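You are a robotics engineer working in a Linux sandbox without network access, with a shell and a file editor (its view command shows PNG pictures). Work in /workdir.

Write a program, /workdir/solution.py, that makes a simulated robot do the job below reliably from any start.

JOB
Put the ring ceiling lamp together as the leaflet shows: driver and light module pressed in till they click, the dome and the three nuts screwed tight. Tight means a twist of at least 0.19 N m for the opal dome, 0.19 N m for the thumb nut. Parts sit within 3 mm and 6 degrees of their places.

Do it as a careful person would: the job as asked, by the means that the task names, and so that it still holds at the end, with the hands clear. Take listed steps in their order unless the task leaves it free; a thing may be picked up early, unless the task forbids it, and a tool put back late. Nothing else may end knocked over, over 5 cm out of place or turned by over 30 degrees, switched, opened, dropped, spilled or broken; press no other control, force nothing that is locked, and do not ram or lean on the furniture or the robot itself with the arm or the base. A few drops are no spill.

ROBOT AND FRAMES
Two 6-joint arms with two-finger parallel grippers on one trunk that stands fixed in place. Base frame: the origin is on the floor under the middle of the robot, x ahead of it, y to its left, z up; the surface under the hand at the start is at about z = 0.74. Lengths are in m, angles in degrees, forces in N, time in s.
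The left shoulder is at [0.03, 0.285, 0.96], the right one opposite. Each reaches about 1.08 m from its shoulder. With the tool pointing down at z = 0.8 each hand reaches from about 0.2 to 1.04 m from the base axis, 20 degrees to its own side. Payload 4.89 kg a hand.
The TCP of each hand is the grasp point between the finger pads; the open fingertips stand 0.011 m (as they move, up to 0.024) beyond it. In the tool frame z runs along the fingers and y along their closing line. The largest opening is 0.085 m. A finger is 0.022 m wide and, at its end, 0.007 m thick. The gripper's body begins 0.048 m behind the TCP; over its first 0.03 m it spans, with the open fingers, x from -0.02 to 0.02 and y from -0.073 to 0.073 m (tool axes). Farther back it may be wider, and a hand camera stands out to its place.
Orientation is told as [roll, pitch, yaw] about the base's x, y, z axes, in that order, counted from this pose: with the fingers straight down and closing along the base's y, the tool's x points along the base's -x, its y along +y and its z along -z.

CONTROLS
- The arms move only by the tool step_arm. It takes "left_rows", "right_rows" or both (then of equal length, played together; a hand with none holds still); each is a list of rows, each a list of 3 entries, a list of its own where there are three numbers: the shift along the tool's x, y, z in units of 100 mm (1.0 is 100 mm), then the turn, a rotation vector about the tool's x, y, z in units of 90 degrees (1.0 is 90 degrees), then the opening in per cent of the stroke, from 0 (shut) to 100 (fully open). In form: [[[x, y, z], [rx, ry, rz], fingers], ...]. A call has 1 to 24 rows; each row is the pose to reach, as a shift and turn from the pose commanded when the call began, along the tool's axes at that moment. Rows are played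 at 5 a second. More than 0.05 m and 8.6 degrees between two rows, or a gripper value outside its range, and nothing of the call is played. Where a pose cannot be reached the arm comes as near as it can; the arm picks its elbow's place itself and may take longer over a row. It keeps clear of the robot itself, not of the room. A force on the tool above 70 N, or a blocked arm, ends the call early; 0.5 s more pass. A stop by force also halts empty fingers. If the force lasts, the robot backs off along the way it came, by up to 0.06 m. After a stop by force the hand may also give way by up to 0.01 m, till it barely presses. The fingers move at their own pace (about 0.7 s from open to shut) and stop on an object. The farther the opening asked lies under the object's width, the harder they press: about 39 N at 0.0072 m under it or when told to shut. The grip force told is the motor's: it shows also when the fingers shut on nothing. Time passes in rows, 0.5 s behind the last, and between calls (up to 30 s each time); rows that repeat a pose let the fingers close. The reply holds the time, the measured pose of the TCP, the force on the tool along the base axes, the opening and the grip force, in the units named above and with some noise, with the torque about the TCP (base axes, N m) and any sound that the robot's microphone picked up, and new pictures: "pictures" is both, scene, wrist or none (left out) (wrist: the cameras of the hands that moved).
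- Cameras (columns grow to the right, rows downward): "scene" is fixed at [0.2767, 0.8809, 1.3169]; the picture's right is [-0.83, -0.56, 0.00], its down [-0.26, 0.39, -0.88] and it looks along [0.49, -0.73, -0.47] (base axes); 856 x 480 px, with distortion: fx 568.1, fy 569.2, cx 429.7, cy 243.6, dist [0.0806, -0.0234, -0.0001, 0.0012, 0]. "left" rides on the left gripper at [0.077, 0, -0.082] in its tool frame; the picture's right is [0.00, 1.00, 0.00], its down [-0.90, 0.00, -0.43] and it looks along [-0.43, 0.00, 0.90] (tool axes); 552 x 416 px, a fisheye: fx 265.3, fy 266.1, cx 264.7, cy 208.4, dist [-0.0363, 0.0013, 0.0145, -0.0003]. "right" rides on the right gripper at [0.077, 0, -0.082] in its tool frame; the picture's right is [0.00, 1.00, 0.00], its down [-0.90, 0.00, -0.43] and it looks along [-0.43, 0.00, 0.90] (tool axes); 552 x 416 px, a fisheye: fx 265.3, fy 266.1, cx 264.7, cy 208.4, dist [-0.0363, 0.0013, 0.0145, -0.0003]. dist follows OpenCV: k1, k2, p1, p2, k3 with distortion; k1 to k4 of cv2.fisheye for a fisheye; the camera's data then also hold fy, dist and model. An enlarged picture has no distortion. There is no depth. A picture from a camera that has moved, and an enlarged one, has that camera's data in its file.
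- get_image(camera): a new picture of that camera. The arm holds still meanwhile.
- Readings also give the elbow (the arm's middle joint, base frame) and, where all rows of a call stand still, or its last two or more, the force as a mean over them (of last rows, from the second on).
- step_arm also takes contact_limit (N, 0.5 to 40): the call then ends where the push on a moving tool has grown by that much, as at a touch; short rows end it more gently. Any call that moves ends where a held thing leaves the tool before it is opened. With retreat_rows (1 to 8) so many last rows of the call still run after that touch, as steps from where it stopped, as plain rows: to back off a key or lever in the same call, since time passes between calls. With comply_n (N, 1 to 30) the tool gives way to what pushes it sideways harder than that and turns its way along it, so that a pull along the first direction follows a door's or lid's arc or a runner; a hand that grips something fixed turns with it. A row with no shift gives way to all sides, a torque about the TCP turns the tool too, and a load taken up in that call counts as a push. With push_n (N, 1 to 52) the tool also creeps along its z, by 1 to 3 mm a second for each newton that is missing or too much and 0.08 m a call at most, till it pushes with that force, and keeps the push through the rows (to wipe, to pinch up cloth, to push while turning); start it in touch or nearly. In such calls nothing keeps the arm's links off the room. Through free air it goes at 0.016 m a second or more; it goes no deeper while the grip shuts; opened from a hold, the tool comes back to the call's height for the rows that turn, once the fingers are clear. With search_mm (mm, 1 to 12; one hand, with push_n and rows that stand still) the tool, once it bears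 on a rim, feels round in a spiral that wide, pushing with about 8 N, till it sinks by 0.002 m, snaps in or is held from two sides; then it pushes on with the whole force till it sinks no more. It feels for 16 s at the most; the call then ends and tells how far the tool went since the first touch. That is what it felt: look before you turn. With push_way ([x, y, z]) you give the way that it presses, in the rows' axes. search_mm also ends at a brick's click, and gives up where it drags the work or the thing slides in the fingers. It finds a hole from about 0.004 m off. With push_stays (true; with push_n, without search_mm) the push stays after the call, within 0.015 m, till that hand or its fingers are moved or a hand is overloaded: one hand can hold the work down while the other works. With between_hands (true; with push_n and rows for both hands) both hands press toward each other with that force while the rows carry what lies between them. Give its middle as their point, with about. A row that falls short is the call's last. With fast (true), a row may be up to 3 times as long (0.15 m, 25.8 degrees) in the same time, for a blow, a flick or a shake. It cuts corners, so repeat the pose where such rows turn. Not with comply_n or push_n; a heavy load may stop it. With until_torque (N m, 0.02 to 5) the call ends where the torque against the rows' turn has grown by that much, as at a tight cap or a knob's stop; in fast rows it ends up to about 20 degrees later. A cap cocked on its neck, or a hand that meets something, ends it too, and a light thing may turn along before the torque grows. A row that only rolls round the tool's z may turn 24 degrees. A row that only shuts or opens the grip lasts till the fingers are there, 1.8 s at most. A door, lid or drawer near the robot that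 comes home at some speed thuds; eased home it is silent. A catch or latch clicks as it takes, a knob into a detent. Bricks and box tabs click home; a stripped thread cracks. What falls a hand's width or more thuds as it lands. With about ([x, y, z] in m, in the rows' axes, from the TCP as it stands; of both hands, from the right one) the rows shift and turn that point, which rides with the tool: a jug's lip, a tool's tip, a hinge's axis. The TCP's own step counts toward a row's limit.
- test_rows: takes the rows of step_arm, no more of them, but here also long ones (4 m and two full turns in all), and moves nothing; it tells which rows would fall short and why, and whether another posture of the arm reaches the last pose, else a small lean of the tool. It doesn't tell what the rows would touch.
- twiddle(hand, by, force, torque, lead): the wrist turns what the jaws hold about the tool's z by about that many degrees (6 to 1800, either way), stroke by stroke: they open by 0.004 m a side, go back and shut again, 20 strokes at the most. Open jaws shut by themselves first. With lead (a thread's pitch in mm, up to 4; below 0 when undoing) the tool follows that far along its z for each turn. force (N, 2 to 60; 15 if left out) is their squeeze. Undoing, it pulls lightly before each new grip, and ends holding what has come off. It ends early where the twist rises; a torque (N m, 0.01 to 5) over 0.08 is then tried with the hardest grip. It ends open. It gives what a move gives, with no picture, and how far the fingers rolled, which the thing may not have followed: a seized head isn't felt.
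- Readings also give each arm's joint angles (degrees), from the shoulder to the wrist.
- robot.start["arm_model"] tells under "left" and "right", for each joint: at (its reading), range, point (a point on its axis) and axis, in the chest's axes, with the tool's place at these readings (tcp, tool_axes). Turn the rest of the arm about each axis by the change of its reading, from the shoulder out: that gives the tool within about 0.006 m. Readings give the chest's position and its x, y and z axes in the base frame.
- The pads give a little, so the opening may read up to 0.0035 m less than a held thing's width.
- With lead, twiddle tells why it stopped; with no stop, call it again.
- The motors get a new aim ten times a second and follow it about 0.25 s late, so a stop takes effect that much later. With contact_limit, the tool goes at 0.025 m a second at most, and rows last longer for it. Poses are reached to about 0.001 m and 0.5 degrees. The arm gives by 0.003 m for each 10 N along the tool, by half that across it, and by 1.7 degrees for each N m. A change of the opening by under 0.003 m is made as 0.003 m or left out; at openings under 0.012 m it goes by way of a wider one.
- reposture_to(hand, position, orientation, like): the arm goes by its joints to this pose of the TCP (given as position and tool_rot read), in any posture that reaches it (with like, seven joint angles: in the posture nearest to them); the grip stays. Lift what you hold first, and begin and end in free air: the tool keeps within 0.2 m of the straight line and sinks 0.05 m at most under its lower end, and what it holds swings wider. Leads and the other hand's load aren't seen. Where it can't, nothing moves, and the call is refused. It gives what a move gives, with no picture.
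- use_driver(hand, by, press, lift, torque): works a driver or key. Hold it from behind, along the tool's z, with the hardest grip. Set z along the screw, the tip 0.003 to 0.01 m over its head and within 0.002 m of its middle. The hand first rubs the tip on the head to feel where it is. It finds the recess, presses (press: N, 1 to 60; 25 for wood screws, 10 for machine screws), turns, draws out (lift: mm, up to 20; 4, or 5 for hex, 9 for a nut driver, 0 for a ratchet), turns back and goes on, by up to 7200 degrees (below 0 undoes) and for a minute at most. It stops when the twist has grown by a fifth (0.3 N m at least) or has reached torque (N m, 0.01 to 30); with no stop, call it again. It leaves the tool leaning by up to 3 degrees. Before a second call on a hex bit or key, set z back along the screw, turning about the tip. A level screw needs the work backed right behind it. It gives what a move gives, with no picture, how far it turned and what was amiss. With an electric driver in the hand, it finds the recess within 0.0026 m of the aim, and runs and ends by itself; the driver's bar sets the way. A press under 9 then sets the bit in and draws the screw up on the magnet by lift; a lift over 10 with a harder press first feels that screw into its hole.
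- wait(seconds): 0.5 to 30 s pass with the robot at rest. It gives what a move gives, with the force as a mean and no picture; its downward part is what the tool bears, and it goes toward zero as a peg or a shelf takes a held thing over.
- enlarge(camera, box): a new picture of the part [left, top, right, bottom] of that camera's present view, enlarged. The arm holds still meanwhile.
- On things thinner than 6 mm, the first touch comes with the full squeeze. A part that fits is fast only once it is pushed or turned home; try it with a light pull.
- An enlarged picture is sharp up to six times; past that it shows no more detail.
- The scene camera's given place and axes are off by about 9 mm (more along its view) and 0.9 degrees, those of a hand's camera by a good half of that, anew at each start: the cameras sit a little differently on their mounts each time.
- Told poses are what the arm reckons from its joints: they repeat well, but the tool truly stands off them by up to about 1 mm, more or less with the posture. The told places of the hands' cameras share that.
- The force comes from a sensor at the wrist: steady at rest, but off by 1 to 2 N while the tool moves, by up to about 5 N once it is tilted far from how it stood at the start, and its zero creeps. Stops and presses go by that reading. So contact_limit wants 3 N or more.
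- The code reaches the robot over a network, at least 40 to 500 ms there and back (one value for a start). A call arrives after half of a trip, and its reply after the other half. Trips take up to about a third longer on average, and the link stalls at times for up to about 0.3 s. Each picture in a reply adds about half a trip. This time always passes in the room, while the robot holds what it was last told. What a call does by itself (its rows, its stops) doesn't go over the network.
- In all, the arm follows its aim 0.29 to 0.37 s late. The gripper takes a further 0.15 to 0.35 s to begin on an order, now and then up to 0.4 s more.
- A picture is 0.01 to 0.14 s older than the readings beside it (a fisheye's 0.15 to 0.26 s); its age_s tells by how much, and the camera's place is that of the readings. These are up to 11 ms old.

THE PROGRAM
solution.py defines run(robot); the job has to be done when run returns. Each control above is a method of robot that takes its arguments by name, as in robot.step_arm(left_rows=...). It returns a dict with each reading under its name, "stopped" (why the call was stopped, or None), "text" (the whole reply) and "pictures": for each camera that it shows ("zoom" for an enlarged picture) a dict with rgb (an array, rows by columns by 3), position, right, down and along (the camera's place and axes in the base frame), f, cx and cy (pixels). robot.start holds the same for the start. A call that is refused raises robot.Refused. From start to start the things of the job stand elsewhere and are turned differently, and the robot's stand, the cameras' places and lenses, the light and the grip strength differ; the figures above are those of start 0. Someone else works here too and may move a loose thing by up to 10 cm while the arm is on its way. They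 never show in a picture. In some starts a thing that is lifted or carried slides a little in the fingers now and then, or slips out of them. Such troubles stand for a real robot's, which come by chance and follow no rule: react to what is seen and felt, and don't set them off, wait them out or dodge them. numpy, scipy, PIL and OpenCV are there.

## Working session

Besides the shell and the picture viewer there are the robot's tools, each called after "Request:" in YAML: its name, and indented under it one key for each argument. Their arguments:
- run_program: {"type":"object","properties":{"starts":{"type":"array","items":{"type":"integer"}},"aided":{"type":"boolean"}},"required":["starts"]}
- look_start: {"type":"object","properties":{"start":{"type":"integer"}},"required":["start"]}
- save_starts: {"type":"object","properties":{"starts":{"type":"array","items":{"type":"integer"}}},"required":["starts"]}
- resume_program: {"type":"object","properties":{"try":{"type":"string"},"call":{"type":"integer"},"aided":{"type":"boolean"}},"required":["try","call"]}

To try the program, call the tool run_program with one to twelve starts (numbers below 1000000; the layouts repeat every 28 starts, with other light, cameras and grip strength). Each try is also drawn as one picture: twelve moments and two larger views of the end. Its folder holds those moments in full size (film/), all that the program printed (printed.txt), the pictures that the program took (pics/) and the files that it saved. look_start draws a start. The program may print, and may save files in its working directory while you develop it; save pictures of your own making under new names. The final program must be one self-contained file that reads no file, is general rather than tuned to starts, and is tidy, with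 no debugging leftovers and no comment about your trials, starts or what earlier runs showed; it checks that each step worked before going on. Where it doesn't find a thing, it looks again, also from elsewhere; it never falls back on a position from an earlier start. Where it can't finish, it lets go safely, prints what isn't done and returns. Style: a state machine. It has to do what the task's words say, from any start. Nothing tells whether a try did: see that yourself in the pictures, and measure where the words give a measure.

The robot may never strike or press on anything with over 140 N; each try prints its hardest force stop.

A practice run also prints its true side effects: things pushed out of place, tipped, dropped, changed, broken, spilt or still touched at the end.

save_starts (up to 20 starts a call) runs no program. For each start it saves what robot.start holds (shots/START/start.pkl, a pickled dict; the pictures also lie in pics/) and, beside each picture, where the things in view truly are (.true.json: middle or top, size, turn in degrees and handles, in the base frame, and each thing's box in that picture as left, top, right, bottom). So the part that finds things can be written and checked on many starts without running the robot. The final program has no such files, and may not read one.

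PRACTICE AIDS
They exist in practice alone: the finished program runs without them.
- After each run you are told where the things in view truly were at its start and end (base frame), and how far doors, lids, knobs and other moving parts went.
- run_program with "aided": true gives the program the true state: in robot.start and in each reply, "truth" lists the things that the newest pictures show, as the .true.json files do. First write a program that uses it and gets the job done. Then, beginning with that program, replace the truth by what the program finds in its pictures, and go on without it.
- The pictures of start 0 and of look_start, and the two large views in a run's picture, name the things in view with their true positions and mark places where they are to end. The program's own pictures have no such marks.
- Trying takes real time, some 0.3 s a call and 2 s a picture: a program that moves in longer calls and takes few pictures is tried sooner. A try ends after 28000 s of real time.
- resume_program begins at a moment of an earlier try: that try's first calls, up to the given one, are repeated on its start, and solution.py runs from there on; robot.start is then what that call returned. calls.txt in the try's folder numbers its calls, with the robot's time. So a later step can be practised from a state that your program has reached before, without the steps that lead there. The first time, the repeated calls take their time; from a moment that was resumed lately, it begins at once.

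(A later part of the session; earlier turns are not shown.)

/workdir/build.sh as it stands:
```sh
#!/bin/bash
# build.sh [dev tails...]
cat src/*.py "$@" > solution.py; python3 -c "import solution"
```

```bash
cd /workdir; cat mc.py; ./build.sh dev/common.py; python3 mc.py 040_start43 169 | tail -50
```

```text
"""Offline stress test of the planner with a kinematic stand-in for the robot and perfect sight."""
from off import *
import solution as S, zlib, traceback
from multiprocessing import Pool
BY={v:k for k,v in NAMES.items()}; SH={s.name:s for s in ALLS}
class World: pass
W=World()
class FakeView:
    def __init__(self,hand): self.tool=hand.pose; self.camera=hand.pose@hand.mount; self.opening=hand.opening
def lies(part):
    return [part]+[t for t in TIPPED if t.part is part and not (part is DOME)]
def clear(shape,p,me):
    b=W.job.bench
    if b.off_top(np.array([p]))[0]>-shape.radius-.01: return False
    if apart(p,W.lamp.p)<(CANOPY.radius if not shape.wheel and shape.height<.03 else b.lamp.shape.radius)+shape.radius+.002: return False
    for t in W.things:
        if t is me: continue
        d=apart(p,t.pose.p)
        if d<shape.radius+t.shape.radius+.002 and not (isinstance(t.shape,Ring) and not shape.wheel and d<.055-shape.radius): return False
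    return True
def play(self,poses,**o):
    self.resting=self.parked=False
    for p in poses:
        if not (0.25<self.stretch(p)<.83): W.ev.append('unreach %s %.3f'%(W.state,self.stretch(p))); break
    before=self.aim; self.aim=poses[-1]; r=self.reply
    r[self.name+'_position']=self.aim.p; r[self.name+'_tool_rot']=Rotation.from_matrix(self.aim.R@DOWN).as_euler('xyz',degrees=True)
    r[self.name+'_force']=[0,0,0]; r['stopped']=None; r['text']=''
    if W.hand is self and W.grip is not None and self.asked>0:
        if W.grip!='stud':
            t,h=W.grip; full=self.aim@h@t.shape.frame
            t.shape=min(lies(t.shape.part),key=lambda s:abs(s.frame.R[2,2]-full.R[2,2])+.1*abs(s.frame.R[2,1]-full.R[2,1])*(s.part is DRIVER))
            mid=full.out(t.shape.part.height/2*UP); z=full.R[:,2]
            yaw=full.yaw if t.shape is t.shape.part else bearing(-z) if t.shape.period==360 else bearing(full.R[:,1])*(t.shape.part is DRIVER)
            t.pose=Pose(mid,spin(yaw)).at_height(.74); W.things.append(t)
            if not clear(t.shape,t.pose.p,t): W.ev.append('set on something %s'%t.shape.name)
        W.grip=W.hand=None
    if self.asked==0 and W.hand is None and self.opening>0.005:
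        tip=self.aim.out([0,0,.018])
        if W.state=='DRAW_LAMP': W.grip,W.hand='stud',self; r[self.name+'_opening']=.006; return True
        t=min(W.things,key=lambda t:apart(t.pose.p,W.job.thing.pose.p)+(t.shape.part is not W.job.thing.shape.part))
        if apart(t.pose.p,W.job.thing.pose.p)<.008:
            W.things.remove(t); W.grip,W.hand=(t,self.aim.inverse()@t.pose),self; r[self.name+'_opening']=W.job.grasp.width
            W.slip=W.rng.random()<W.p_slip; W.home=t.pose; return True
    if W.hand is self and W.grip=='stud':
        for k in range(10):
            a,b=before.p+(self.aim.p-before.p)*k/10,before.p+(self.aim.p-before.p)*(k+1)/10
            arm=(a-W.lamp.p)*[1,1,0]; d=b-a; n=np.cross(UP,unit(arm))
            W.lamp=W.lamp.turned(np.degrees(.6*(d@n)/STUD_CIRCLE)*UP,a).shifted(d)
        for t in W.things:
            if apart(t.pose.p,W.lamp.p)<CANOPY.radius+t.shape.radius-.003: W.ev.append('lamp pushed '+t.shape.name)
        return True
    if W.hand is self:
        if W.slip and self.aim.p[2]>.8:
            t,h=W.grip; W.grip=W.hand=None; r[self.name+'_opening']=0.0; part=t.shape.part
            t.shape=part if part.wheel or W.rng.random()<.35 else lies(part)[W.rng.integers(len(lies(part)))]
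            for k in range(200):
                p=W.home.p+np.r_[W.rng.normal(0,.005 if part.wheel else .03,2),0]*(k<199)
                if clear(t.shape,p,t): break
            t.pose=Pose(p,spin(W.home.yaw if part.wheel else W.rng.uniform(0,360))); W.things.append(t); W.ev.append('(slip %s)'%t.shape.name)
            self.aim=before; r[self.name+'_position']=before.p; r['stopped']='left'; return False
        return True
    r[self.name+'_opening']=self.asked
    return True
def nearest(shapes,p,reach):
    ts=[t for t in W.things if t.shape.part in shapes and apart(t.pose.p,p)<reach]
    return min(ts,key=lambda t:apart(t.pose.p,p),default=None)
def note(self,view,shapes):
    c=view.camera; mid=c.p+c.R[:,2]*(c.p[2]-.74)/-c.R[2,2]; R=1.1*(c.p[2]-.74)
    self.things=[t for t in self.things if t.quality<-.2 or apart(t.pose.p,mid)>R or any(w.shape.colour==t.shape.colour and w.shape.wheel==t.shape.wheel and apart(w.pose.p,t.pose.p)<(.006 if t.sure else .025) for w in W.things)]
    for w in W.things:
        if apart(w.pose.p,mid)<R and w.shape.part in shapes:
            new=Thing(w.shape.part,Pose(w.pose.p+np.r_[W.rng.normal(0,.001,2),0],w.pose.R if w.shape is DRIVER else None),1.4 if w.shape.wheel else .4)
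            same=[t for t in self.things if new.is_at(t)]
            if all(not t.sure and t.quality<new.quality for t in same):
                new.failed_looks=max([t.failed_looks for t in same],default=0); self.things=[t for t in self.things if t not in same]+[new]
def ident(view,shapes,place,reach,others):
    t=nearest(shapes,place,reach+.006); return Fit(t.shape,t.pose,.95,60) if t else Fit(shapes[0],Pose(place),.2,60)
def spot_(view,shape,pose,reach,others=(),**k):
    t=nearest([shape.part],pose.p,reach+.003); return Fit(shape,t.pose,.95,60) if t and t.shape is shape else Fit(shape,pose,.1,60)
def askew(views,shape,place,reach,others): return ident(None,[shape],place,reach,())
def lower(self):
    assert W.grip[0].shape.part is self.step.shape
    if not self.left.reaches(self.target,.815): W.ev.append('seat out of reach %s %.3f'%(self.step.shape.name,self.left.stretch(self.target)))
    W.grip=W.hand=None; self.placed=self.fixed=W.seated=True; self.left.aim=self.target; return State.RELEASE
def sits(self,view): s,W.seated=W.seated,False; return s
class NoChart:
    def __init__(self,*a): pass
    def strays(self,*a): return []
def install():
    Hand.play=play; Hand.rest=lambda self:None; Hand.view=lambda self,points=None:FakeView(self); Bench.note=note
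    S.identify=ident; S.spot=spot_; S.spot_askew=askew; S.Chart=NoChart
    S.spot_held=lambda view,shape,held:Fit(shape,view.tool@held,.9,50)
    Job.lower=lower; Job.sits=sits; Job.find_lamp=lambda self,*a:W.lamp
class Robot:
    class Refused(Exception): pass
def one(a,verbose=False):
    run,seed=a; install()
    cp=pickle.load(open('runs/%s/cp.pkl'%run,'rb')); call=min(cp); job=thaw(run,call); job.robot=Robot; job.begin_step()
    job.bench.__dict__.setdefault('goal',None)
    for h in (job.left,job.right): h.reply[h.name+'_opening']=.085
    W.job,W.rng,W.ev,W.grip,W.hand,W.seated,W.p_slip=job,np.random.default_rng(seed),[],None,None,False,.12
    W.things=[]; W.lamp=job.bench.lamp.pose
    for v in pickle.load(open('runs/%s/views.pkl'%run,'rb')):
        if v['call']>call: break
        for t in v['truth'] or []:
            if t['name'] in BY and t['name']!='lamp canopy' and not any(w.shape is SH[BY[t['name']]] and apart(w.pose.p,t['centre'])<(.2 if w.shape.wheel else .01) for w in W.things):
                W.things.append(Thing(SH[BY[t['name']]],Pose(t['centre'],spin(t['yaw'])).at_height(.74),1,True))
    if len(W.things)!=12: return run,seed,None,['things %d'%len(W.things)],0,0
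    enter=Job.enter; trail=[]; t0=time.process_time()
    def ent(state):
        W.state=state.name; trail.append(state.name)
        if verbose: print(state.name,job.done,job.thing and (job.thing.shape.name,job.thing.pose.p.round(3).tolist(),job.aside),W.lamp.p.round(3),len(W.ev) and W.ev[-1])
        if state is State.LOOK and W.rng.random()<.06:
            t=nearest([job.thing.shape.part],job.thing.pose.p,.03)
            for k in range(50 if t else 0):
                p=t.pose.p+W.rng.uniform(.03,.1)*heading(W.rng.uniform(0,360))
                if clear(t.shape,p,t): t.pose=Pose(p,spin(t.pose.yaw+W.rng.uniform(-30,30))); W.ev.append('(moved %s)'%t.shape.name); break
        try: return getattr(job,state.name.lower())()
        except Stopped: return ON_FAILURE[state]
    job.enter=ent
    import io,contextlib
    try:
        with contextlib.redirect_stdout(sys.stdout if verbose else io.StringIO()): job.run(State.CHOOSE)
    except Exception: W.ev.append(traceback.format_exc()[-400:])
    return run,seed,job.done,W.ev,trail.count('PICK'),time.process_time()-t0
if __name__=='__main__':
    if '_' in sys.argv[1]: print(one((sys.argv[1],int(sys.argv[2])),True)); plan_view(W.job); sys.exit()
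    runs=[f.split('/')[1] for f in sorted(glob.glob('runs/0*/cp.pkl')) if f.split('/')[1][:3] in('030','032','036','037','040','045')]
    jobs=[(runs[k%len(runs)],k) for k in range(int(sys.argv[1]),int(sys.argv[2]))]
    with Pool(int(os.environ.get("NP",2))) as p:
        for r in p.imap_unordered(one,jobs):
            bad=[e for e in r[3] if e[0]!='(']
            print('FAIL' if r[2]!=12 else 'ok',r[0],r[1],'done',r[2],'picks',r[4],'cpu %.0f'%r[5],dict(collections.Counter(bad)),flush=True)
CHOOSE 0 ('sleeve', [0.711, -0.039, 0.74], True) [0.851 0.029 0.74 ] 0
LOOK 0 ('sleeve', [0.711, -0.039, 0.74], True) [0.851 0.029 0.74 ] 0
PICK 0 ('sleeve', [0.713, -0.037, 0.74], True) [0.851 0.029 0.74 ] 0
SET_DOWN 0 ('sleeve', [0.713, -0.037, 0.74], True) [0.851 0.029 0.74 ] 0
CHOOSE 0 ('sleeve', [0.58, -0.1, 0.74], True) [0.851 0.029 0.74 ] 0
LOOK 0 ('sleeve', [0.717, 0.01, 0.74], True) [0.851 0.029 0.74 ] 0
PICK 0 ('sleeve', [0.717, 0.008, 0.74], True) [0.851 0.029 0.74 ] 0
SET_DOWN 0 ('sleeve', [0.717, 0.008, 0.74], True) [0.851 0.029 0.74 ] 0
CHOOSE 0 ('sleeve', [0.6, 0.16, 0.74], True) [0.851 0.029 0.74 ] 0
DRAW_LAMP 0 ('sleeve', [0.6, 0.16, 0.74], True) [0.851 0.029 0.74 ] 0
INSPECT 0 ('sleeve', [0.6, 0.16, 0.74], True) [0.809 0.066 0.74 ] 0
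CHOOSE 0 ('sleeve', [0.6, 0.16, 0.74], True) [0.809 0.066 0.74 ] 0
LOOK 0 ('driver', [0.917, 0.409, 0.74], False) [0.809 0.066 0.74 ] 0
PICK 0 ('driver', [0.918, 0.41, 0.74], False) [0.809 0.066 0.74 ] 0
RECOVER 0 ('driver', [0.918, 0.41, 0.74], False) [0.809 0.066 0.74 ] (slip driver on its head)
INSPECT 0 ('driver', [0.918, 0.41, 0.74], False) [0.809 0.066 0.74 ] (slip driver on its head)
SEARCH 0 ('driver', [0.918, 0.41, 0.74], False) [0.809 0.066 0.74 ] (slip driver on its head)
CHOOSE 0 ('driver', [0.918, 0.41, 0.74], False) [0.809 0.066 0.74 ] (slip driver on its head)
LOOK 0 ('driver', [0.885, 0.421, 0.74], False) [0.809 0.066 0.74 ] (slip driver on its head)
PICK 0 ('driver on its head', [0.885, 0.42, 0.74], False) [0.809 0.066 0.74 ] (slip driver on its head)
SET_DOWN 0 ('driver on its side', [0.885, 0.42, 0.74], False) [0.809 0.066 0.74 ] (slip driver on its head)
PUT_DOWN 0 ('driver on its side', [0.885, 0.42, 0.74], False) [0.809 0.066 0.74 ] (slip driver on its head)
FINISH 0 ('driver on its side', [0.885, 0.42, 0.74], False) [0.809 0.066 0.74 ] (slip driver on its head)
Not done: driver, cover plate, light module, dome, small ring, sleeve, sleeve, sleeve, large ring, nut, nut, nut
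('040_start43', 169, 0, ['(slip driver on its head)'], 4, 1.9299238680000002)
```

```bash
cd /workdir; cat src/g_job.py
```

```text
# ---------------------------------------------------------------------------------------------
# The state machine
# ---------------------------------------------------------------------------------------------

class State(enum.Enum):
    """Each state is named after the method of Job that does its work and returns the next state."""
    SURVEY = enum.auto()        # look over the table
    CALIBRATE = enum.auto()     # find where the cameras sit on the hands
    SEARCH = enum.auto()        # look in and around the lamp for a part that has fallen
    CHOOSE = enum.auto()        # decide which thing to handle next
    DRAW_LAMP = enum.auto()     # slide the lamp to within reach
    LOOK = enum.auto()          # make sure of a thing from close by
    CIRCLE = enum.auto()        # see from three sides how a wheel lies that isn't flat on the table
    PICK = enum.auto()          # grip it and lift it
    SET_DOWN = enum.auto()      # stand it on a free place
    ALIGN = enum.auto()         # bring it over its seat
    LOWER = enum.auto()         # lower it until it rests
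    PRESS = enum.auto()         # press it till it clicks
    TURN = enum.auto()          # screw it in by one stroke
    REGRIP = enum.auto()        # let go, roll the wrist back and grip again
    TIGHTEN = enum.auto()       # screw it to its torque
    RELEASE = enum.auto()       # let go and draw the hand out
    INSPECT = enum.auto()       # find the lamp and see that the part sits
    RECOVER = enum.auto()       # get clear after a move was stopped
    GIVE_UP = enum.auto()       # stand a held thing on a free place
    PUT_DOWN = enum.auto()      # failing that, lower it where it is and let go
    FINISH = enum.auto()        # take the hands away
    END = enum.auto()


# How often a state may be entered for one step, and which state follows it when it fails.
PATIENCE = collections.defaultdict(lambda: 40, {State.SURVEY: 6, State.CALIBRATE: 6, State.DRAW_LAMP: 6,
                                                State.SET_DOWN: 14, State.LOWER: 8, State.PRESS: 4, State.RECOVER: 8})
ON_FAILURE = collections.defaultdict(lambda: State.RECOVER, {State.GIVE_UP: State.PUT_DOWN,
                                                             State.PUT_DOWN: State.FINISH, State.FINISH: State.END})

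# Where the TCP goes to look over the table, and how far it leans outward there.
OUTLOOKS = [("left", (0.55, 0.42, 1.08), 0), ("left", (0.82, 0.36, 1.03), 10), ("left", (0.8, 0.03, 1.03), 12),
            ("left", (0.6, -0.12, 1.05), 8)]
MORE_OUTLOOKS = [("left", (0.5, 0.1, 1.05), 0), ("left", (0.75, 0.65, 1.0), 10), ("left", (0.85, 0.2, 0.98), 20),
                 ("right", (0.85, -0.15, 0.98), 20), ("right", (0.6, -0.35, 1.05), 0)]
AROUND = (0.0, 100.0, -100.0)       # how far the hand is turned aside to see a thing from three sides


class Job:
    """Builds the lamp. A state that is entered too often for one step ends the job."""

    def __init__(self, robot):
        self.robot = robot
        self.left, self.right = Hand(robot, "left"), Hand(robot, "right")
        self.hand = self.left               # the hand at work
        self.bench = Bench(self.left.shoulder)
        self.done = 0                       # how many steps are done
        self.thing = None                   # the thing being handled
        self.aside = False                  # whether it is only to be moved out of the way
        self.grasp = None                   # how it is gripped
        self.held = None                    # its pose in the tool frame, while it is gripped
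        self.target = None                  # the tool's pose with the part in its seat
        self.begin_step()

    def begin_step(self):
        self.visits = collections.Counter()
        self.surveys = 0                    # how often the table was searched for this step's part
        self.misses = 0                     # how often it would not go in from this grip
        self.placed = False                 # whether it was left in the lamp
        self.fixed = False                  # whether it has clicked or is tight
        self.turned = 0.0                   # how far it is screwed in
        self.snug = False                   # whether its thread has begun to resist
        self.lost = None                    # a thing that has left the fingers, and where it did so
        self.tried = []                     # the grasps that were tried in the lamp

    def run(self, state=State.SURVEY):
        while state is not State.END:
            self.visits[state] += 1
            if self.visits[state] > PATIENCE[state]:
                state = State.GIVE_UP
            state = self.enter(state)
        if self.done < len(STEPS):
            print("Not done:", ", ".join(step.shape.name for step in STEPS[self.done:]))

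    def enter(self, state):
        """A state fails when a move is stopped or refused, or when nothing can be made of a picture."""
        try:
            return getattr(self, state.name.lower())()
        except (Stopped, self.robot.Refused, ValueError, cv2.error):
            return ON_FAILURE[state]

    @property
    def step(self):
        return STEPS[self.done]

    @property
    def missing(self):
        """The shapes that are still on the table."""
        shapes = [CANOPY] * (self.bench.lamp is None) + [step.shape for step in STEPS[self.done:]]
        return list(dict.fromkeys(shapes))

    @property
    def ceiling(self):
        return self.bench.table + TRAVEL

    def candidates(self, shape):
        """The things that may be of this shape; each survey in vain lets less likely ones in."""
        return self.bench.candidates(shape, -0.3 - 0.3 * self.surveys)

    # Moves and looks that several states share ------------------------------------------------

    def travel(self, hand, target):
        """Goes up, across and down."""
        way = [hand.aim.at_height(self.ceiling)] * bool(hand.aim.p[2] < self.ceiling - 0.005)
        way += [target.at_height(self.ceiling)] * bool(target.p[2] < self.ceiling - 0.005)
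        hand.move(*way, target)

    def park(self, hand):
        if not hand.parked:
            self.travel(hand, tool_pose([0.42, 0.6 * hand.side, 1.08], 0.0))
            hand.parked = True

    def use(self, hand):
        """Takes the other hand out of the way."""
        self.park(self.right if hand is self.left else self.left)
        self.hand = hand
        return hand

    def look_from(self, hand, pose, points=None):
        if hand.aim.p[2] < self.ceiling - 0.005:
            hand.move(hand.aim.at_height(self.ceiling))
        if self.held is None:
            hand.asked = STROKE
        self.travel(hand, pose)
        return hand.view(points)

    def measure_hold(self):
        """Sees how the thing sits in the fingers; tells whether it was seen there."""
        hand, shape = self.hand, self.thing.shape
        if not hand.laden:
            raise Stopped
        view = hand.view(None if shape.wheel else (hand.pose @ self.held).out(shape.bounds(0.008)))
        found = spot_held(view, shape, self.held)
        if found.share > 0.5:
            self.held = view.tool.inverse() @ found.pose
        return found.share > 0.5

    def let_go(self, slack):
        hand = self.hand
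        hand.fingers(max(hand.opening, self.grasp.width) + slack)
        self.held = None

    def nearer(self, thing):
        """The hand that is to look at the thing."""
        left, right = (apart(thing.pose.p, hand.shoulder) for hand in (self.left, self.right))
        return self.left if left < max(0.97, right + 0.2) else self.right

    def accept(self, found):
        """Takes the fit for the thing if it is good enough; gives the state that follows."""
        bench, thing = self.bench, self.thing
        thing.sure = found.share > found.shape.proof - 0.025 * self.surveys
        if not thing.sure:
            thing.failed_looks += 1
            return State.CHOOSE
        thing.shape, thing.pose, thing.quality = found.shape, found.pose, max(thing.quality, 0.0)
        doubles = [other for other in bench.things if other is thing or thing.shape.wheel and other.is_at(thing)]
        bench.things = [other for other in bench.things if other not in doubles] + [thing]
        self.aside |= bench.perched(thing)
        wanted = thing.shape.part is self.step.shape and not (thing.shape is PLATE and bench.lying_on(thing))
        return State.PICK if wanted or self.aside else State.CHOOSE

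    def find_lamp(self, view, reach, steps):
        """The lamp's pose from the parts on it, made exact by its studs' bare ends; None if it isn't there.

        Only the clip tells the thirds of a turn apart; without it the lamp is taken to have turned least.
        """
        lamp, before = Lamp(STEPS[:steps]), self.bench.lamp.pose
        others = [(self.thing.shape, view.tool @ self.held)] if self.held else []
        rough = spot(view, lamp, before, reach, others, turned=reach > 0.02, rise=0.0001)
        turned = rough.pose.yaw - before.yaw
        pose = rough.pose.turned((wrap(turned, 120.0) - turned) * UP)
        if steps < 2:
            pose = clip_turn(view, pose, others)
        if lamp.studs.studs:
            exact = fit([view], lamp.studs, pose, [0.001, 0.001, 0.0001, 0.02, 0.02, 0.7], others,
                        windows=(0.0015, 0.001, 0.0007))
            if rough.share > 0.4 and exact.share > 0.6:
                return self.bench.standing(exact.pose)
        return self.bench.standing(pose) if rough.share > 0.55 else None

    def sits(self, view):
        """Whether the picture shows this step's part in its seat, or resting just above it."""
        step, lamp = self.step, self.bench.lamp
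        seat = lamp.pose @ step.seat
        found = spot(view, step.shape, seat, 0.0, [lamp], turned=step.shape is NUT, rise=0.004)
        off, sight = found.pose.p - seat.p, seat.p - view.camera.p
        return (found.share > step.proof and apart(off, sight * off[2] / sight[2]) < 0.0025 and found.pose.tilt < 5.0
                and -0.005 < off[2] < step.rest - step.seat.p[2] + 0.005)

    def seating(self, near=None):
        """The tool's pose that has the held part in its seat: the handiest one, or the one next to `near`."""
        hand, step, lamp = self.left, self.step, self.bench.lamp.pose
        seat, poses = lamp @ step.seat, []
        for yaw in step.yaws:
            axes = tool_pose(MIDDLE, lamp.yaw + yaw).R
            tilt = lean_of(axes @ self.held.R[:, 2])
            axes = turn(-tilt * (np.linalg.norm(tilt) > 2.0)) @ axes
            poses.append(Pose(seat.p - axes @ self.held.p, axes))
        if not step.yaws:
            angles = np.arange(0.0, 360.0, step.shape.period)
            poses = [seat.turned(angle * UP) @ self.held.inverse() for angle in angles]
        if near:
            return min(poses, key=lambda pose: np.linalg.norm(pose.R - near.R))
        wanted = 150.0 if step.thread else 0.0
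        return min(poses, key=lambda pose: abs(hand.roll(pose) - wanted) / 300 + hand.stretch(pose) * 3
                   + 9 * (not hand.reaches(pose.at_height(self.ceiling))))

    def twist(self, angle, pace, **options):
        """Turns the gripped part clockwise about its own axis; tells whether a stop ended the turn."""
        hand = self.left
        start, part = hand.roll(hand.pose), hand.aim @ self.held
        count = int(np.ceil(abs(angle) / pace))
        poses = [hand.aim.turned(-angle * k / count * part.R[:, 2], part.p) for k in range(1, count + 1)]
        free = hand.play(poses, **options)
        self.turned += start - hand.roll(hand.pose)
        return not free

    @property
    def resists(self):
        """Whether the twist lasts with the hand at rest: a thread's does, that of a passing rub doesn't."""
        return bool(self.left.reading("torque")[2] > 0.12)

    # The states -------------------------------------------------------------------------------

    def survey(self):
        self.surveys += 1
        for thing in self.bench.things:
            thing.sure, thing.failed_looks = False, 0
        for name, point, lean in OUTLOOKS + MORE_OUTLOOKS * (self.surveys > 1):
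            hand = self.use(getattr(self, name))
            pose = hand.facing(np.array(point), lean, 40.0 * wrap(self.surveys - 1, 3))
            self.bench.note(self.look_from(hand, pose), self.missing)
        if not (self.left.calibrated and self.right.calibrated):
            return State.CALIBRATE
        return State.CHOOSE if self.candidates(self.step.shape) else State.SEARCH

    def calibrate(self):
        hand, shape = (self.right, LARGE_RING) if self.left.calibrated else (self.left, CANOPY)
        thing = next(iter(self.bench.candidates(shape)), None)
        if thing is None:
            return State.SURVEY
        self.use(hand)
        height, views = (0.19 if shape is CANOPY else 0.21), []
        for aside, lean in ((0.0, 15), (90.0, 0), (-100.0, 0)):
            pose = hand.viewpoint(thing.pose.p, height, aside, lean, -0.03)
            views.append(self.look_from(hand, pose, thing.pose.out(shape.bounds(0.02)) if shape is CANOPY else None))
            if len(views) == 1:
                mount, found = first_sight(views[0], shape, thing.pose, hand.mount)
                if found.share < 0.4:
                    return State.SURVEY
                thing.pose = self.bench.standing(found.pose)
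        mount, found = calibrate(views, shape, thing.pose, mount)
        if found.share < 0.55:
            return State.SURVEY
        hand.mount, hand.calibrated = mount, True
        thing.pose, thing.sure = self.bench.standing(found.pose), True
        if shape is not CANOPY:
            return State.CHOOSE
        self.bench = Bench(hand.shoulder, Thing(Lamp([]), clip_turn(views[0], thing.pose), 1.0, True))
        self.surveys = 0
        return State.SURVEY

    def search(self):
        bench, lamp = self.bench, self.bench.lamp
        self.thing, self.lost = self.lost or Thing(self.step.shape, lamp.pose, 0.0), None
        if self.thing.shape.wheel:
            return State.CHOOSE if self.candidates(self.thing.shape) else State.CIRCLE
        if apart(self.thing.pose.p, lamp.pose.p) > 0.2:
            return State.CHOOSE
        hand = self.use(self.left)
        bench.things = [thing for thing in bench.things if not bench.in_lamp(thing)]
        for aside in AROUND:
            view = self.look_from(hand, hand.viewpoint(lamp.pose.p, 0.2, aside, ahead=0.05))
            strays = Chart(view, bench.table + lamp.shape.floor).strays(self.thing.shape.part, lamp)
            if strays:
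                bench.things += strays
                break
        return State.CHOOSE

    def choose(self):
        bench = self.bench
        if self.done == len(STEPS):
            return State.FINISH
        bench.things = [thing for thing in bench.things if any(map(thing.may_be, self.missing))]
        blocking, candidates = bench.in_the_way(), self.candidates(self.step.shape)
< truncated lines 294-336 >
...spot(view, thing.shape, thing.pose, 0.008, others, turned=False)
            found = known if known.share > found.share - 0.08 else found
        return State.CIRCLE if thing.shape.wheel and found.share < 0.7 else self.accept(found)

    def circle(self):
        bench, thing = self.bench, self.thing
        hand, place = self.use(self.nearer(thing)), bench.standing(thing.pose).p
        views = [self.look_from(hand, hand.viewpoint(place, 0.24, aside, ahead=0.0)) for aside in AROUND]
        found = spot_askew(views, thing.shape, place, 0.09, bench.others(thing, sure=True))
        if not bench.perched(found):
            found.pose = bench.standing(found.pose)
        return self.accept(found)

    def pick(self):
        bench, thing, cramped = self.bench, self.thing, self.bench.in_lamp(self.thing)
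        if cramped:
            grasp = bench.snatch(self.left, thing, self.tried)
        else:
            wish = (self.left, self.right), thing, not self.aside or thing.shape in TIPPED
            grasp = bench.plan(*wish) or bench.only(bench.likely()).plan(*wish)
        if grasp is None:
            return self.make_room()
        hand, hover = self.use(grasp.hand), (0.1 if cramped else 0.05) * UP
        hand.asked, self.grasp = max(grasp.opening, 0.06), grasp
        self.tried += [grasp] * int(cramped)
        self.travel(hand, grasp.pose.at_height(self.ceiling))
        if Pose(R=grasp.pose.R @ DOWN).tilt > 20.0:
            hand.move(grasp.pose.shifted(hover + 0.02 * UP))
        view = hand.view(None if thing.shape.wheel else thing.pose.out(thing.shape.bounds(0.012)))
        found = spot(view, thing.shape, thing.pose, 0.005, bench.others(thing, sure=True), turned=False)
        if found.share < 0.5 and found.count > 20:
            thing.sure = False
            return State.LOOK
        grip = grasp.pose
        if found.count > 20:
            grip, thing.pose = grip.shifted((found.pose.p - thing.pose.p) * [1, 1, 0]), found.pose
        hand.asked = grasp.opening
        hand.move(grip.shifted(hover))
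        if not hand.go(grip, step=0.005, contact_limit=6):
            thing.sure = False
            return State.LOOK
        hand.settle(grip)
        hand.fingers(0.0)
        if not (hand.holds(grasp.width) or cramped and 0.013 < hand.opening < grasp.width):
            self.let_go(grasp.opening - grasp.width)
            thing.sure = False
            return State.LOOK
        self.held = hand.pose.inverse() @ thing.pose
        bench.things.remove(thing)
        if not bench.perched(thing):
            hand.move(hand.aim.shifted(0.045 * UP), step=0.015)
        elif hand.go(hand.aim.shifted((bench.table + 0.15 - thing.pose.p[2]) * UP), step=0.005, contact_limit=15):
            hand.move(hand.aim.turned(-lean_of(thing.pose.R[:, 2])))
        if not self.measure_hold() and thing.shape.wheel and bench.perched(thing):
            hand.go(grip, step=0.005, contact_limit=5)
            self.let_go(thing.shape.slack)
            self.lost = Thing(thing.shape, bench.standing(thing.pose), 0.0)
            return State.RECOVER
        if grasp.final and thing.shape in TIPPED:
            thing.shape, self.held, grasp.final = thing.shape.righted, thing.shape.turned_up(self.held), False
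        return State.ALIGN if grasp.final else State.SET_DOWN

    def make_room(self):
        """Chooses what to shift when no hand can get at the thing: the neighbour most in the way, or the lamp."""
        bench, thing, hands = self.bench, self.thing, (self.left, self.right)
        neighbours = [other for other in bench.likely() if other is not thing]
        if bench.perched(thing):
            thing.failed_looks = 2
            return State.CHOOSE
        grasp = bench.only().plan(hands, thing, False)
        if neighbours and grasp:
            self.thing, self.aside = min(neighbours, key=lambda other: bench.only([other]).clearance(
                grasp.hand, grasp.pose, grasp.opening, thing)), True
            return State.LOOK
        if not bench.uncover(hands, thing):
            thing.failed_looks = 2
        return State.CHOOSE

    def set_down(self):
        hand, bench, thing = self.hand, self.bench, self.thing
        place = bench.free_place(thing, hand, self.left, self.held)
        if place is None:
            return State.PUT_DOWN
        self.travel(hand, bench.raised(hand, place @ self.held.inverse()).shifted(0.02 * UP))
        self.measure_hold()
        tool = bench.raised(hand, place @ self.held.inverse())
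        hand.move(tool.shifted(0.012 * UP))
        if hand.go(tool.shifted(0.004 * UP), step=0.004, contact_limit=4):
            hand.go(tool.shifted(-0.006 * UP), step=0.001, contact_limit=4)
        self.let_go(0.016)
        hand.move(hand.aim.shifted(0.03 * UP), step=0.01)
        thing.pose = place
        bench.things.append(thing)
        missed, self.misses = self.misses, 0
        return State.INSPECT if missed else State.CHOOSE

    def align(self):
        hand, bench = self.left, self.bench
        self.target = self.seating()
        if bench.lamp_shift().any() or Pose(R=self.target.R @ DOWN).tilt > 5.0 or self.misses >= 2:
            return State.SET_DOWN
        self.travel(hand, self.target.at_height(self.ceiling))
        self.measure_hold()
        self.target = self.seating(self.target)
        if Pose(R=self.target.R @ DOWN).tilt > 5.0:
            return State.SET_DOWN
        if self.step.shape is not PLATE:
            lamp = self.find_lamp(hand.view(), 0.005, self.done)
            if lamp is None:
                return State.INSPECT
            moved = (bench.lamp.pose @ self.step.seat).inverse() @ lamp @ self.step.seat
            if np.linalg.norm(moved.p) > 0.001 or abs(moved.yaw) > 1.5:
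                bench.lamp.pose = lamp
        return State.LOWER

    def lower(self):
        hand, step = self.left, self.step

        def above(foot):
            return self.target.shifted((foot - step.seat.p[2]) * UP)

        def sink(foot, pace):
            """Lets the part find its own way down; tells whether it came that far."""
            return any(hand.go(hand.aim.at_height(above(foot).p[2]), step=pace, contact_limit=8, comply_n=2)
                       for _ in range(2))

        self.target = self.seating(self.target)
        hand.move(self.target.at_height(self.ceiling))
        free = hand.go(above(step.mouth + 0.008), step=0.005, contact_limit=6)
        if free:
            self.measure_hold()
            self.target = self.seating(self.target)
            hand.move(above(step.mouth + 0.004))
            free = sink(max(step.mouth - 0.008, step.rest + 0.002), 0.001)
        if free and step.shape.wheel:
            before = self.held
            self.measure_hold()
            free, self.held = (before.inverse() @ self.held).tilt < 2.5, before
        if free and (not step.shape.wheel and step.mouth < step.rest + 0.01 or sink(step.rest + 0.002, 0.004)):
            hand.go(hand.aim.at_height(above(step.rest - 0.004).p[2]), step=0.001, contact_limit=6)
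        if not step.shape.wheel and above(step.rest + 0.0025).p[2] < hand.pose.p[2] < above(step.mouth + 0.003).p[2]:
            hand.play([hand.aim] * 4, push_n=6, search_mm=3)
            hand.aim, self.fixed = hand.pose, step.clicks and "snap" in hand.reply["text"]
        if not hand.laden:
            raise Stopped
        beside = not step.shape.wheel and apart(hand.pose.p, self.target.p) > 0.006
        if beside or hand.pose.p[2] > above(step.rest + 0.0025).p[2]:
            self.misses += 1
            hand.go(hand.aim.at_height(self.ceiling), step=0.005, contact_limit=15, comply_n=2)
            return State.ALIGN
        self.placed = True
        if step.thread:
            axis = self.bench.lamp.pose.out(step.seat.p)
            self.held = hand.pose.inverse() @ Pose(axis).at_height(self.bench.table + step.rest)
            return State.TURN
        return State.PRESS if step.clicks else State.RELEASE

    def press(self):
        hand, step, lamp = self.left, self.step, self.bench.lamp.pose
        top = lamp.out(step.seat.p + (step.shape.height + fingertip(0.0)) * UP)
        if self.held is None:
            home = min((tool_pose(top, lamp.yaw + yaw) for yaw in WINDOWS), key=lambda pose: abs(hand.roll(pose)))
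            hand.fingers(0.0)
            self.travel(hand, home.at_height(self.ceiling))
            hand.go(home.shifted(0.012 * UP), step=0.005, contact_limit=5)
            if hand.go(home.shifted(-0.004 * UP), step=0.002, contact_limit=5):
                self.placed = False
                return State.SEARCH
        for push in (20, 26) if self.held else (25, 35):
            hand.play([hand.aim] * 8, push_n=push)
            self.fixed |= "snap" in hand.reply["text"]
            if self.fixed:
                break
        if self.held is None:
            self.fixed |= abs(hand.pose.p[2] - top[2]) < 0.001
            hand.move(hand.aim.at_height(self.ceiling), step=0.02)
            return State.INSPECT
        return State.RELEASE

    def turn(self):
        hand, step = self.left, self.step
        first = self.turned == 0
        angle = min(60 * ((hand.roll(hand.aim) + ROLL) // 60), 120 if first and step.shape is NUT else 300)
        if step.shape is NUT:
            self.snug = self.twist(angle, 8.0 if first else 23.0, push_n=4, until_torque=0.15)
        else:
            self.snug = self.twist(angle, 8.0, push_n=6, until_torque=0.19)
        if not hand.holds(step.shape.width):
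            raise Stopped
        if self.snug and self.turned < 0.6 * step.thread:
            self.twist(10.0, 4.0, push_n=4)
            self.snug = self.resists
        if self.snug and first:
            self.twist(-min(self.turned + 30, ROLL - hand.roll(hand.aim)), 8.0)
            self.turned, self.snug, self.placed = 0.0, False, False
            self.misses += 1
            hand.go(hand.aim.at_height(self.ceiling), step=0.002, contact_limit=6)
            return State.ALIGN
        return State.REGRIP if self.turned < 1.5 * step.thread else State.RELEASE

    def regrip(self):
        """The dome is gripped high, so that the fingers' knuckles pass over the studs."""
        hand, step, lamp = self.left, self.step, self.bench.lamp.pose
        shape = step.shape
        tips = shape.tips + 0.0025 * (shape is DOME)
        foot = np.interp(self.turned, [0.0, step.thread], [step.rest, step.seat.p[2]])
        place = step.seat.at_height(foot + tips + PAD).p
        grasps = [Grasp(hand, pads_at(lamp, place, yaw, 0), shape.width, True) for yaw in step.yaws]
        self.grasp = max(grasps, key=lambda grasp: hand.roll(grasp.pose) - 999 * (not hand.reaches(grasp.pose)))
        grip = self.grasp.pose
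        lift = 0.03 * (shape is DOME) * UP
        if self.held is None:
            hand.asked = shape.width + shape.slack
            self.travel(hand, grip.at_height(self.ceiling))
        else:
            self.let_go(shape.slack)
            hand.move(hand.aim.shifted(lift), step=0.015)
            angle = hand.roll(grip) - hand.roll(hand.aim)
            count = int(abs(angle) // 23) + 1
            if not hand.play([hand.aim @ Pose(R=spin(-angle * k / count)) for k in range(1, count + 1)]):
                raise Stopped
        if hand.aim.p[2] > grip.p[2] + 0.005:
            hand.move(grip.at_height(hand.aim.p[2]))
            if not hand.go(grip, step=0.005, contact_limit=6):
                raise Stopped
        hand.settle(grip)
        hand.fingers(0.0)
        self.held = Pose([0.0, 0.0, tips + fingertip(shape.width)], DOWN)
        if not hand.holds(shape.width):
            return State.RELEASE
        return State.TIGHTEN if self.snug else State.TURN

    def tighten(self):
        """A stop by torque backs the hand off a little, so the last of the twist is given without one."""
        step = self.step
        if self.twist(45.0, 3.0, push_n=5, until_torque=step.torque):
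            self.twist(*((80.0, 16.0) if step.shape is NUT else (10.0, 4.0)), push_n=5)
            self.fixed = step.shape is NUT or self.resists
        self.snug = self.fixed
        return State.RELEASE if self.fixed else State.REGRIP

    def release(self):
        self.let_go(self.step.shape.slack)
        self.left.move(self.left.aim.at_height(self.ceiling), step=0.015)
        return State.INSPECT

    def inspect(self):
        hand, bench, step = self.use(self.left), self.bench, self.step
        steps = self.done + self.placed
        for attempt in range(4):
            pose = hand.viewpoint(bench.lamp.pose.p, 0.21 + 0.03 * attempt, 45.0 * wrap(attempt, 3))
            bounds = bench.lamp.pose.out(Lamp(STEPS[:steps]).bounds(0.004))
            view = self.look_from(hand, pose, bounds)
            lamp = self.find_lamp(view, 0.005, steps)
            if lamp:
                break
            bench.lamp.pose = self.find_lamp(hand.view(), 0.12, steps) or bench.lamp.pose
        else:
            return State.GIVE_UP
        bench.lamp.pose = lamp
        if self.held:
            return State.ALIGN
        if not (self.placed or self.lost):
            return State.CHOOSE
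        sides = AROUND[1:] if self.placed else ()
        self.placed = self.sits(view) or any(
            self.sits(self.look_from(hand, hand.viewpoint(lamp.p, 0.21, aside), bounds)) for aside in sides)
        if not self.placed:
            self.fixed, self.turned, self.misses = False, 0.0, 0
            return State.SEARCH
        if (step.clicks or step.thread) and not self.fixed:
            return State.PRESS if step.clicks else State.REGRIP
        self.done += 1
        bench.lamp.shape = Lamp(STEPS[:self.done])
        self.begin_step()
        return State.CHOOSE

    def recover(self):
        hand, bench = self.hand, self.bench
        hand.rest()
        hand.aim, lost = hand.pose, self.held and not hand.laden
        if lost:
            self.lost = Thing(self.thing.shape, bench.standing(hand.pose @ self.held), 0.0)
        if self.held and (self.placed or lost):
            self.let_go(self.thing.shape.slack)
        if hand.aim.p[2] < self.ceiling:
            hand.go(hand.aim.at_height(self.ceiling), step=0.005, contact_limit=15)
        if self.held:
            return State.ALIGN if self.grasp.final else State.SET_DOWN
        if lost:
            bench.note(self.look_from(hand, hand.viewpoint(self.lost.pose.p, 0.24)), self.missing)
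        return State.INSPECT if bench.lamp else State.SURVEY

    def give_up(self):
        if self.held and not self.placed:
            self.set_down()
        return State.PUT_DOWN

    def put_down(self):
        if self.held:
            self.hand.go(self.hand.aim.at_height(self.bench.table), step=0.004, contact_limit=5)
            self.let_go(self.thing.shape.slack)
        return State.FINISH

    def finish(self):
        for hand in (self.hand, self.left, self.right):
            self.park(hand)
        return State.END


def run(robot):
    Job(robot).run()
```

```bash
cd /workdir; cat src/f_bench.py
```

```text
# ---------------------------------------------------------------------------------------------
# What is known of the table, and where a hand has room on it
# ---------------------------------------------------------------------------------------------

TRAVEL = 0.17       # the TCP's height above the table on its way, with what it holds clear of the studs
FAR_STUD = 0.885    # how far from the left shoulder a stud may stand


class Grasp:
    """How a hand takes a thing, with the pads' place at the origin of `pads`.

    From a `final` grasp the thing can go straight into the lamp.
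    """

    def __init__(self, hand, pads, width, final, slack=0.018):
        self.hand, self.width, self.final = hand, width, final
        self.pose = pads.shifted(-pads.R[:, 2] * (fingertip(width) - PAD))
        self.opening = min(width + slack, STROKE)


def pads_at(pose, place, yaw, tilt):
    """The pose of the pads for a grip on a thing that has this pose."""
    return pose @ tool_pose(place, yaw, tilt * heading(yaw + 90))


class Bench:
    """The table's height, the cells known to be its top, the lamp and the loose things."""

    def __init__(self, shoulder, lamp=None):
        self.shoulder, self.lamp = shoulder, lamp
        self.table = 0.74
        self.top = np.zeros(GRID.shape[:2], bool)
        self.beyond = np.zeros(GRID.shape[:2])
        self.things = []
        self.goal = None            # where the lamp is to go so that a hand can get at a thing

    def standing(self, pose):
        """The pose set upright on the table."""
        return Pose(pose.p, spin(pose.yaw)).at_height(self.table)

    def perched(self, thing):
        """Whether the thing has fallen onto something, and doesn't stand on the table."""
        return bool(thing.pose.p[2] > self.table + 0.004 or thing.pose.tilt > 1.5)

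    def in_lamp(self, thing):
        return self.perched(thing) and not thing.shape.wheel

    def others(self, thing=None, sure=False):
        return [other for other in self.things + [self.lamp]
                if other not in (None, thing) and (other.sure or not sure)]

    def note(self, view, shapes):
        """Takes in a whole picture: which things are gone and which are new."""
        chart = Chart(view, self.table)
        self.things = [thing for thing in self.things if not chart.lacks(thing)]
        for new in chart.things(shapes, self.others(sure=True)):
            same = [thing for thing in self.things if new.is_at(thing)]
            if all(not thing.sure and thing.quality < new.quality for thing in same):
                new.failed_looks = max([thing.failed_looks for thing in same], default=0)
                self.things = [thing for thing in self.things if thing not in same] + [new]
        self.top |= chart.open
        top = self.top.copy()
        for thing in self.others():
            if thing.quality > -0.2:
                top |= hull_mask(thing.pose.out(thing.shape.bounds(0.004)))
        top = ndimage.binary_fill_holes(ndimage.binary_closing(top, iterations=6))
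        self.beyond = CELL * (ndimage.distance_transform_edt(~top) - ndimage.distance_transform_edt(top))

    def off_top(self, points):
        """How far the points lie outside the table's free top; less than nothing inside it."""
        return ndimage.map_coordinates(self.beyond, cells_of(points).T[::-1], order=0, mode="nearest")

    def likely(self, quality=-0.3):
        """The things that are worth a close look."""
        return [thing for thing in self.things if thing.failed_looks < 2 and thing.quality > quality
                and self.off_top(thing.pose.p[None])[0] < 0.02]

    def candidates(self, shape, quality=-0.3):
        """The things that may be of this shape, the likeliest first."""
        return sorted((thing for thing in self.likely(quality) if thing.may_be(shape)),
                      key=lambda thing: thing.failed_looks - thing.sure - thing.quality - 0.4 * (thing.shape is shape))

    def gaps(self, points, without, within=0.09):
        """How far each point is from the nearest thing; all that is not the table's top counts as a steep bank."""
        gaps = 0.5 * (points[:, 2] - self.table) - 0.87 * self.off_top(points)
        for thing in self.others(without):
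            local = thing.pose.into(points)
            near = np.hypot(local[:, 0], local[:, 1]) < thing.shape.radius + within
            near &= local[:, 2] < thing.shape.height + 0.09
            for centre, inner, outer, _, high in thing.shape.tubes if near.any() else ():
                off = np.hypot(local[near, 0] - centre[0], local[near, 1] - centre[1])
                gap = np.maximum(np.maximum(off - outer, inner - off), local[near, 2] - high)
                gaps[near] = np.minimum(gaps[near], gap - 0.004 * (not thing.sure))
        return gaps

    def clearance(self, hand, pose, opening, without):
        """The least room that the hand has at this pose; less than none where it is out of reach."""
        if not (hand.reaches(pose) and hand.reaches(pose.at_height(self.table + TRAVEL))):
            return -np.inf
        points, spare = hand.body(pose, opening)
        if np.min(points[:, 2] - spare) < self.table + 0.001:
            return -np.inf
        return float(np.min(self.gaps(points, without) - spare))

    def grasp(self, hand, thing, pose, final, lean, least):
        """The roomiest grasp of the thing at this pose with the tool leaning so far, if there is one."""
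        best, least_cost = None, np.inf
        for place, yaw, tilt, width in thing.shape.grips(final, lean):
            grasp = Grasp(hand, pads_at(pose, place, yaw, tilt), width, final)
            room = self.clearance(hand, grasp.pose, grasp.opening, thing)
            cost = abs(hand.roll(grasp.pose)) / 180 - min(room, 0.016) / 0.008 + 3 * hand.stretch(grasp.pose)
            if room > least and cost < least_cost:
                best, least_cost = grasp, cost
        return best

    def snatch(self, hand, thing, tried):
        """The best grasp of a thing that lies in the lamp; those like the tried ones come last."""
        best, least_cost = None, np.inf
        for place, yaw, tilt, width in thing.shape.snatches():
            grasp = Grasp(hand, pads_at(thing.pose, place, yaw, tilt), width, False, 0.008)
            room = self.clearance(hand, grasp.pose.shifted(0.001 * UP), grasp.opening, thing)
            cost = (abs(tilt) / 30 + 100 * apart(place, MIDDLE) + abs(wrap(yaw, 90.0)) / 20 - 1000 * min(room, 0.003)
                    + 3 * sum(np.linalg.norm(grasp.pose.R - other.pose.R) < 0.5 for other in tried))
            if room > -0.006 and cost < least_cost:
                best, least_cost = grasp, cost
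        return best

    def plan(self, hands, thing, final, margins=(0.004, 0.001)):
        """A final grasp if one is asked for and can be had, else the most upright one of either hand."""
        tries = [(hands[0], True, 0)] * final + [(hand, False, lean) for lean in range(0, 51, 5) for hand in hands]
        for least, (hand, last, lean) in itertools.product(margins, tries):
            grasp = self.grasp(hand, thing, thing.pose, last, lean, least)
            if grasp:
                return grasp
        return None

    def only(self, things=(), lamp=None, shift=MIDDLE):
        """A bench that bears nothing but these things and the lamp, maybe grown to another shape or shifted."""
        bench = copy.copy(self)
        bench.things = list(things)
        bench.lamp = Thing(lamp or self.lamp.shape, self.lamp.pose.shifted(shift), 1.0, True)
        return bench

    def lamp_shift(self):
        """How the lamp has to be shifted: to its goal, or just so that all its studs are within reach."""
        if self.goal is not None:
            return self.goal - self.lamp.pose.p
        shifts = lattice(0.12, 0.005)
        spare = 0.005 * np.any(np.abs(shifts) > 0.001, 1)
        studs = self.lamp.pose.out(STUDS) + shifts[:, None] - self.shoulder
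        faults = np.maximum(np.hypot(studs[..., 0], studs[..., 1]).max(1) + spare - FAR_STUD, 0)
        return np.round(shifts[np.argmin(20 * faults + np.linalg.norm(shifts, axis=1))], 4)

    def in_path(self, thing, shift):
        """Whether the lamp may run into the thing with this shift. Drawn by a stud, it swings aside a little."""
        offs = [apart(thing.pose.p, self.lamp.pose.p + shift * t) - 0.35 * np.linalg.norm(shift * t)
                for t in (0.0, 0.25, 0.5, 0.75, 1.0)]
        return min(offs) < min(offs[0], self.lamp.shape.radius + thing.shape.radius + 0.015)

    def uncover(self, hands, thing):
        """Gives the lamp the nearest goal where it lets a hand get at the thing; tells whether there is one."""
        def cost(shift):
            return np.linalg.norm(shift) + 0.04 * sum(self.in_path(other, shift) for other in self.likely())

        lamp = self.lamp
        for shift in sorted(lattice(0.15, 0.03), key=cost)[1:]:
            goal = lamp.pose.p + shift
            if (apart(goal, self.shoulder) + STUD_CIRCLE < FAR_STUD and not self.in_path(thing, shift)
                    and self.off_top(goal[None])[0] < -lamp.shape.radius
                    and self.only(shift=shift).plan(hands, thing, False, [0.01])):
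                self.goal = goal
                return True
        return False

    def in_the_way(self):
        """The perched things and those in the lamp's path."""
        shift, things = self.lamp_shift(), self.likely()
        return list(filter(self.perched, things)) + [thing for thing in things if self.in_path(thing, shift)]

    def overhung(self, left, steps):
        """The brass things that would be hard to take once the lamp has grown by these steps."""
        grown = self.only(lamp=Lamp(steps))
        return [thing for thing in self.likely()
                if thing.shape.colour == BRASS and not grown.grasp(left, thing, thing.pose, True, 0, 0.006)]

    def lying_on(self, plate):
        return [thing for thing in self.likely() if thing is not plate and apart(thing.pose.p, plate.pose.p)
                < plate.shape.radius + thing.shape.radius + 0.01 * (not thing.sure)]

    def raised(self, hand, tool):
        """The tool's pose, raised as far as it takes to keep the gripper off the table."""
        points, spare = gripper_points(hand.opening)
        return tool.shifted(max(self.table + 0.002 - np.min(tool.out(points)[:, 2] - spare), 0.0) * UP)

    def free_place(self, thing, hand, left, held):
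        """Where to stand the held thing: a free place from which the left hand can take it well."""
        shape, now = thing.shape, hand.pose @ held
        places = GRID[::8, ::8].reshape(-1, 3) + self.table * UP
        reach = 0.91 if isinstance(shape, Ring) else 0.85 if shape is shape.part else 0.7
        places = places[np.linalg.norm((places - self.shoulder)[:, :2], axis=1) < reach]
        room = self.gaps(places + 0.003 * UP, thing, 0.2) - shape.radius
        for middle in (self.lamp.pose.p, self.lamp.pose.p + self.lamp_shift()):
            room = np.minimum(room, np.linalg.norm(places - middle, axis=1) - shape.radius - 0.15)
        places, room = places[room > 0.02], room[room > 0.02]
        ways = np.linalg.norm((places - now.p)[:, :2], axis=1)
        costs = np.abs(ways - 0.1 * self.perched(thing)) + 5 * np.maximum(0.05 - room, 0)
        opening = min(hand.opening + 0.016, STROKE)
        benches = [self] + [self.only(lamp=Lamp(STEPS))] * (shape.colour == BRASS)
        for place in places[np.argsort(costs)]:
            poses = [Pose(place, spin(now.yaw + angle)) for angle in range(0, 360, 30)]
            for pose in sorted(poses, key=lambda pose: hand.effort(pose @ held.inverse()))[:4]:
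                if (self.clearance(hand, self.raised(hand, pose @ held.inverse()), opening, thing) > 0.006
                        and all(bench.grasp(left, thing, pose, True, 0, 0.012) for bench in benches)):
                    return pose
        return None
```

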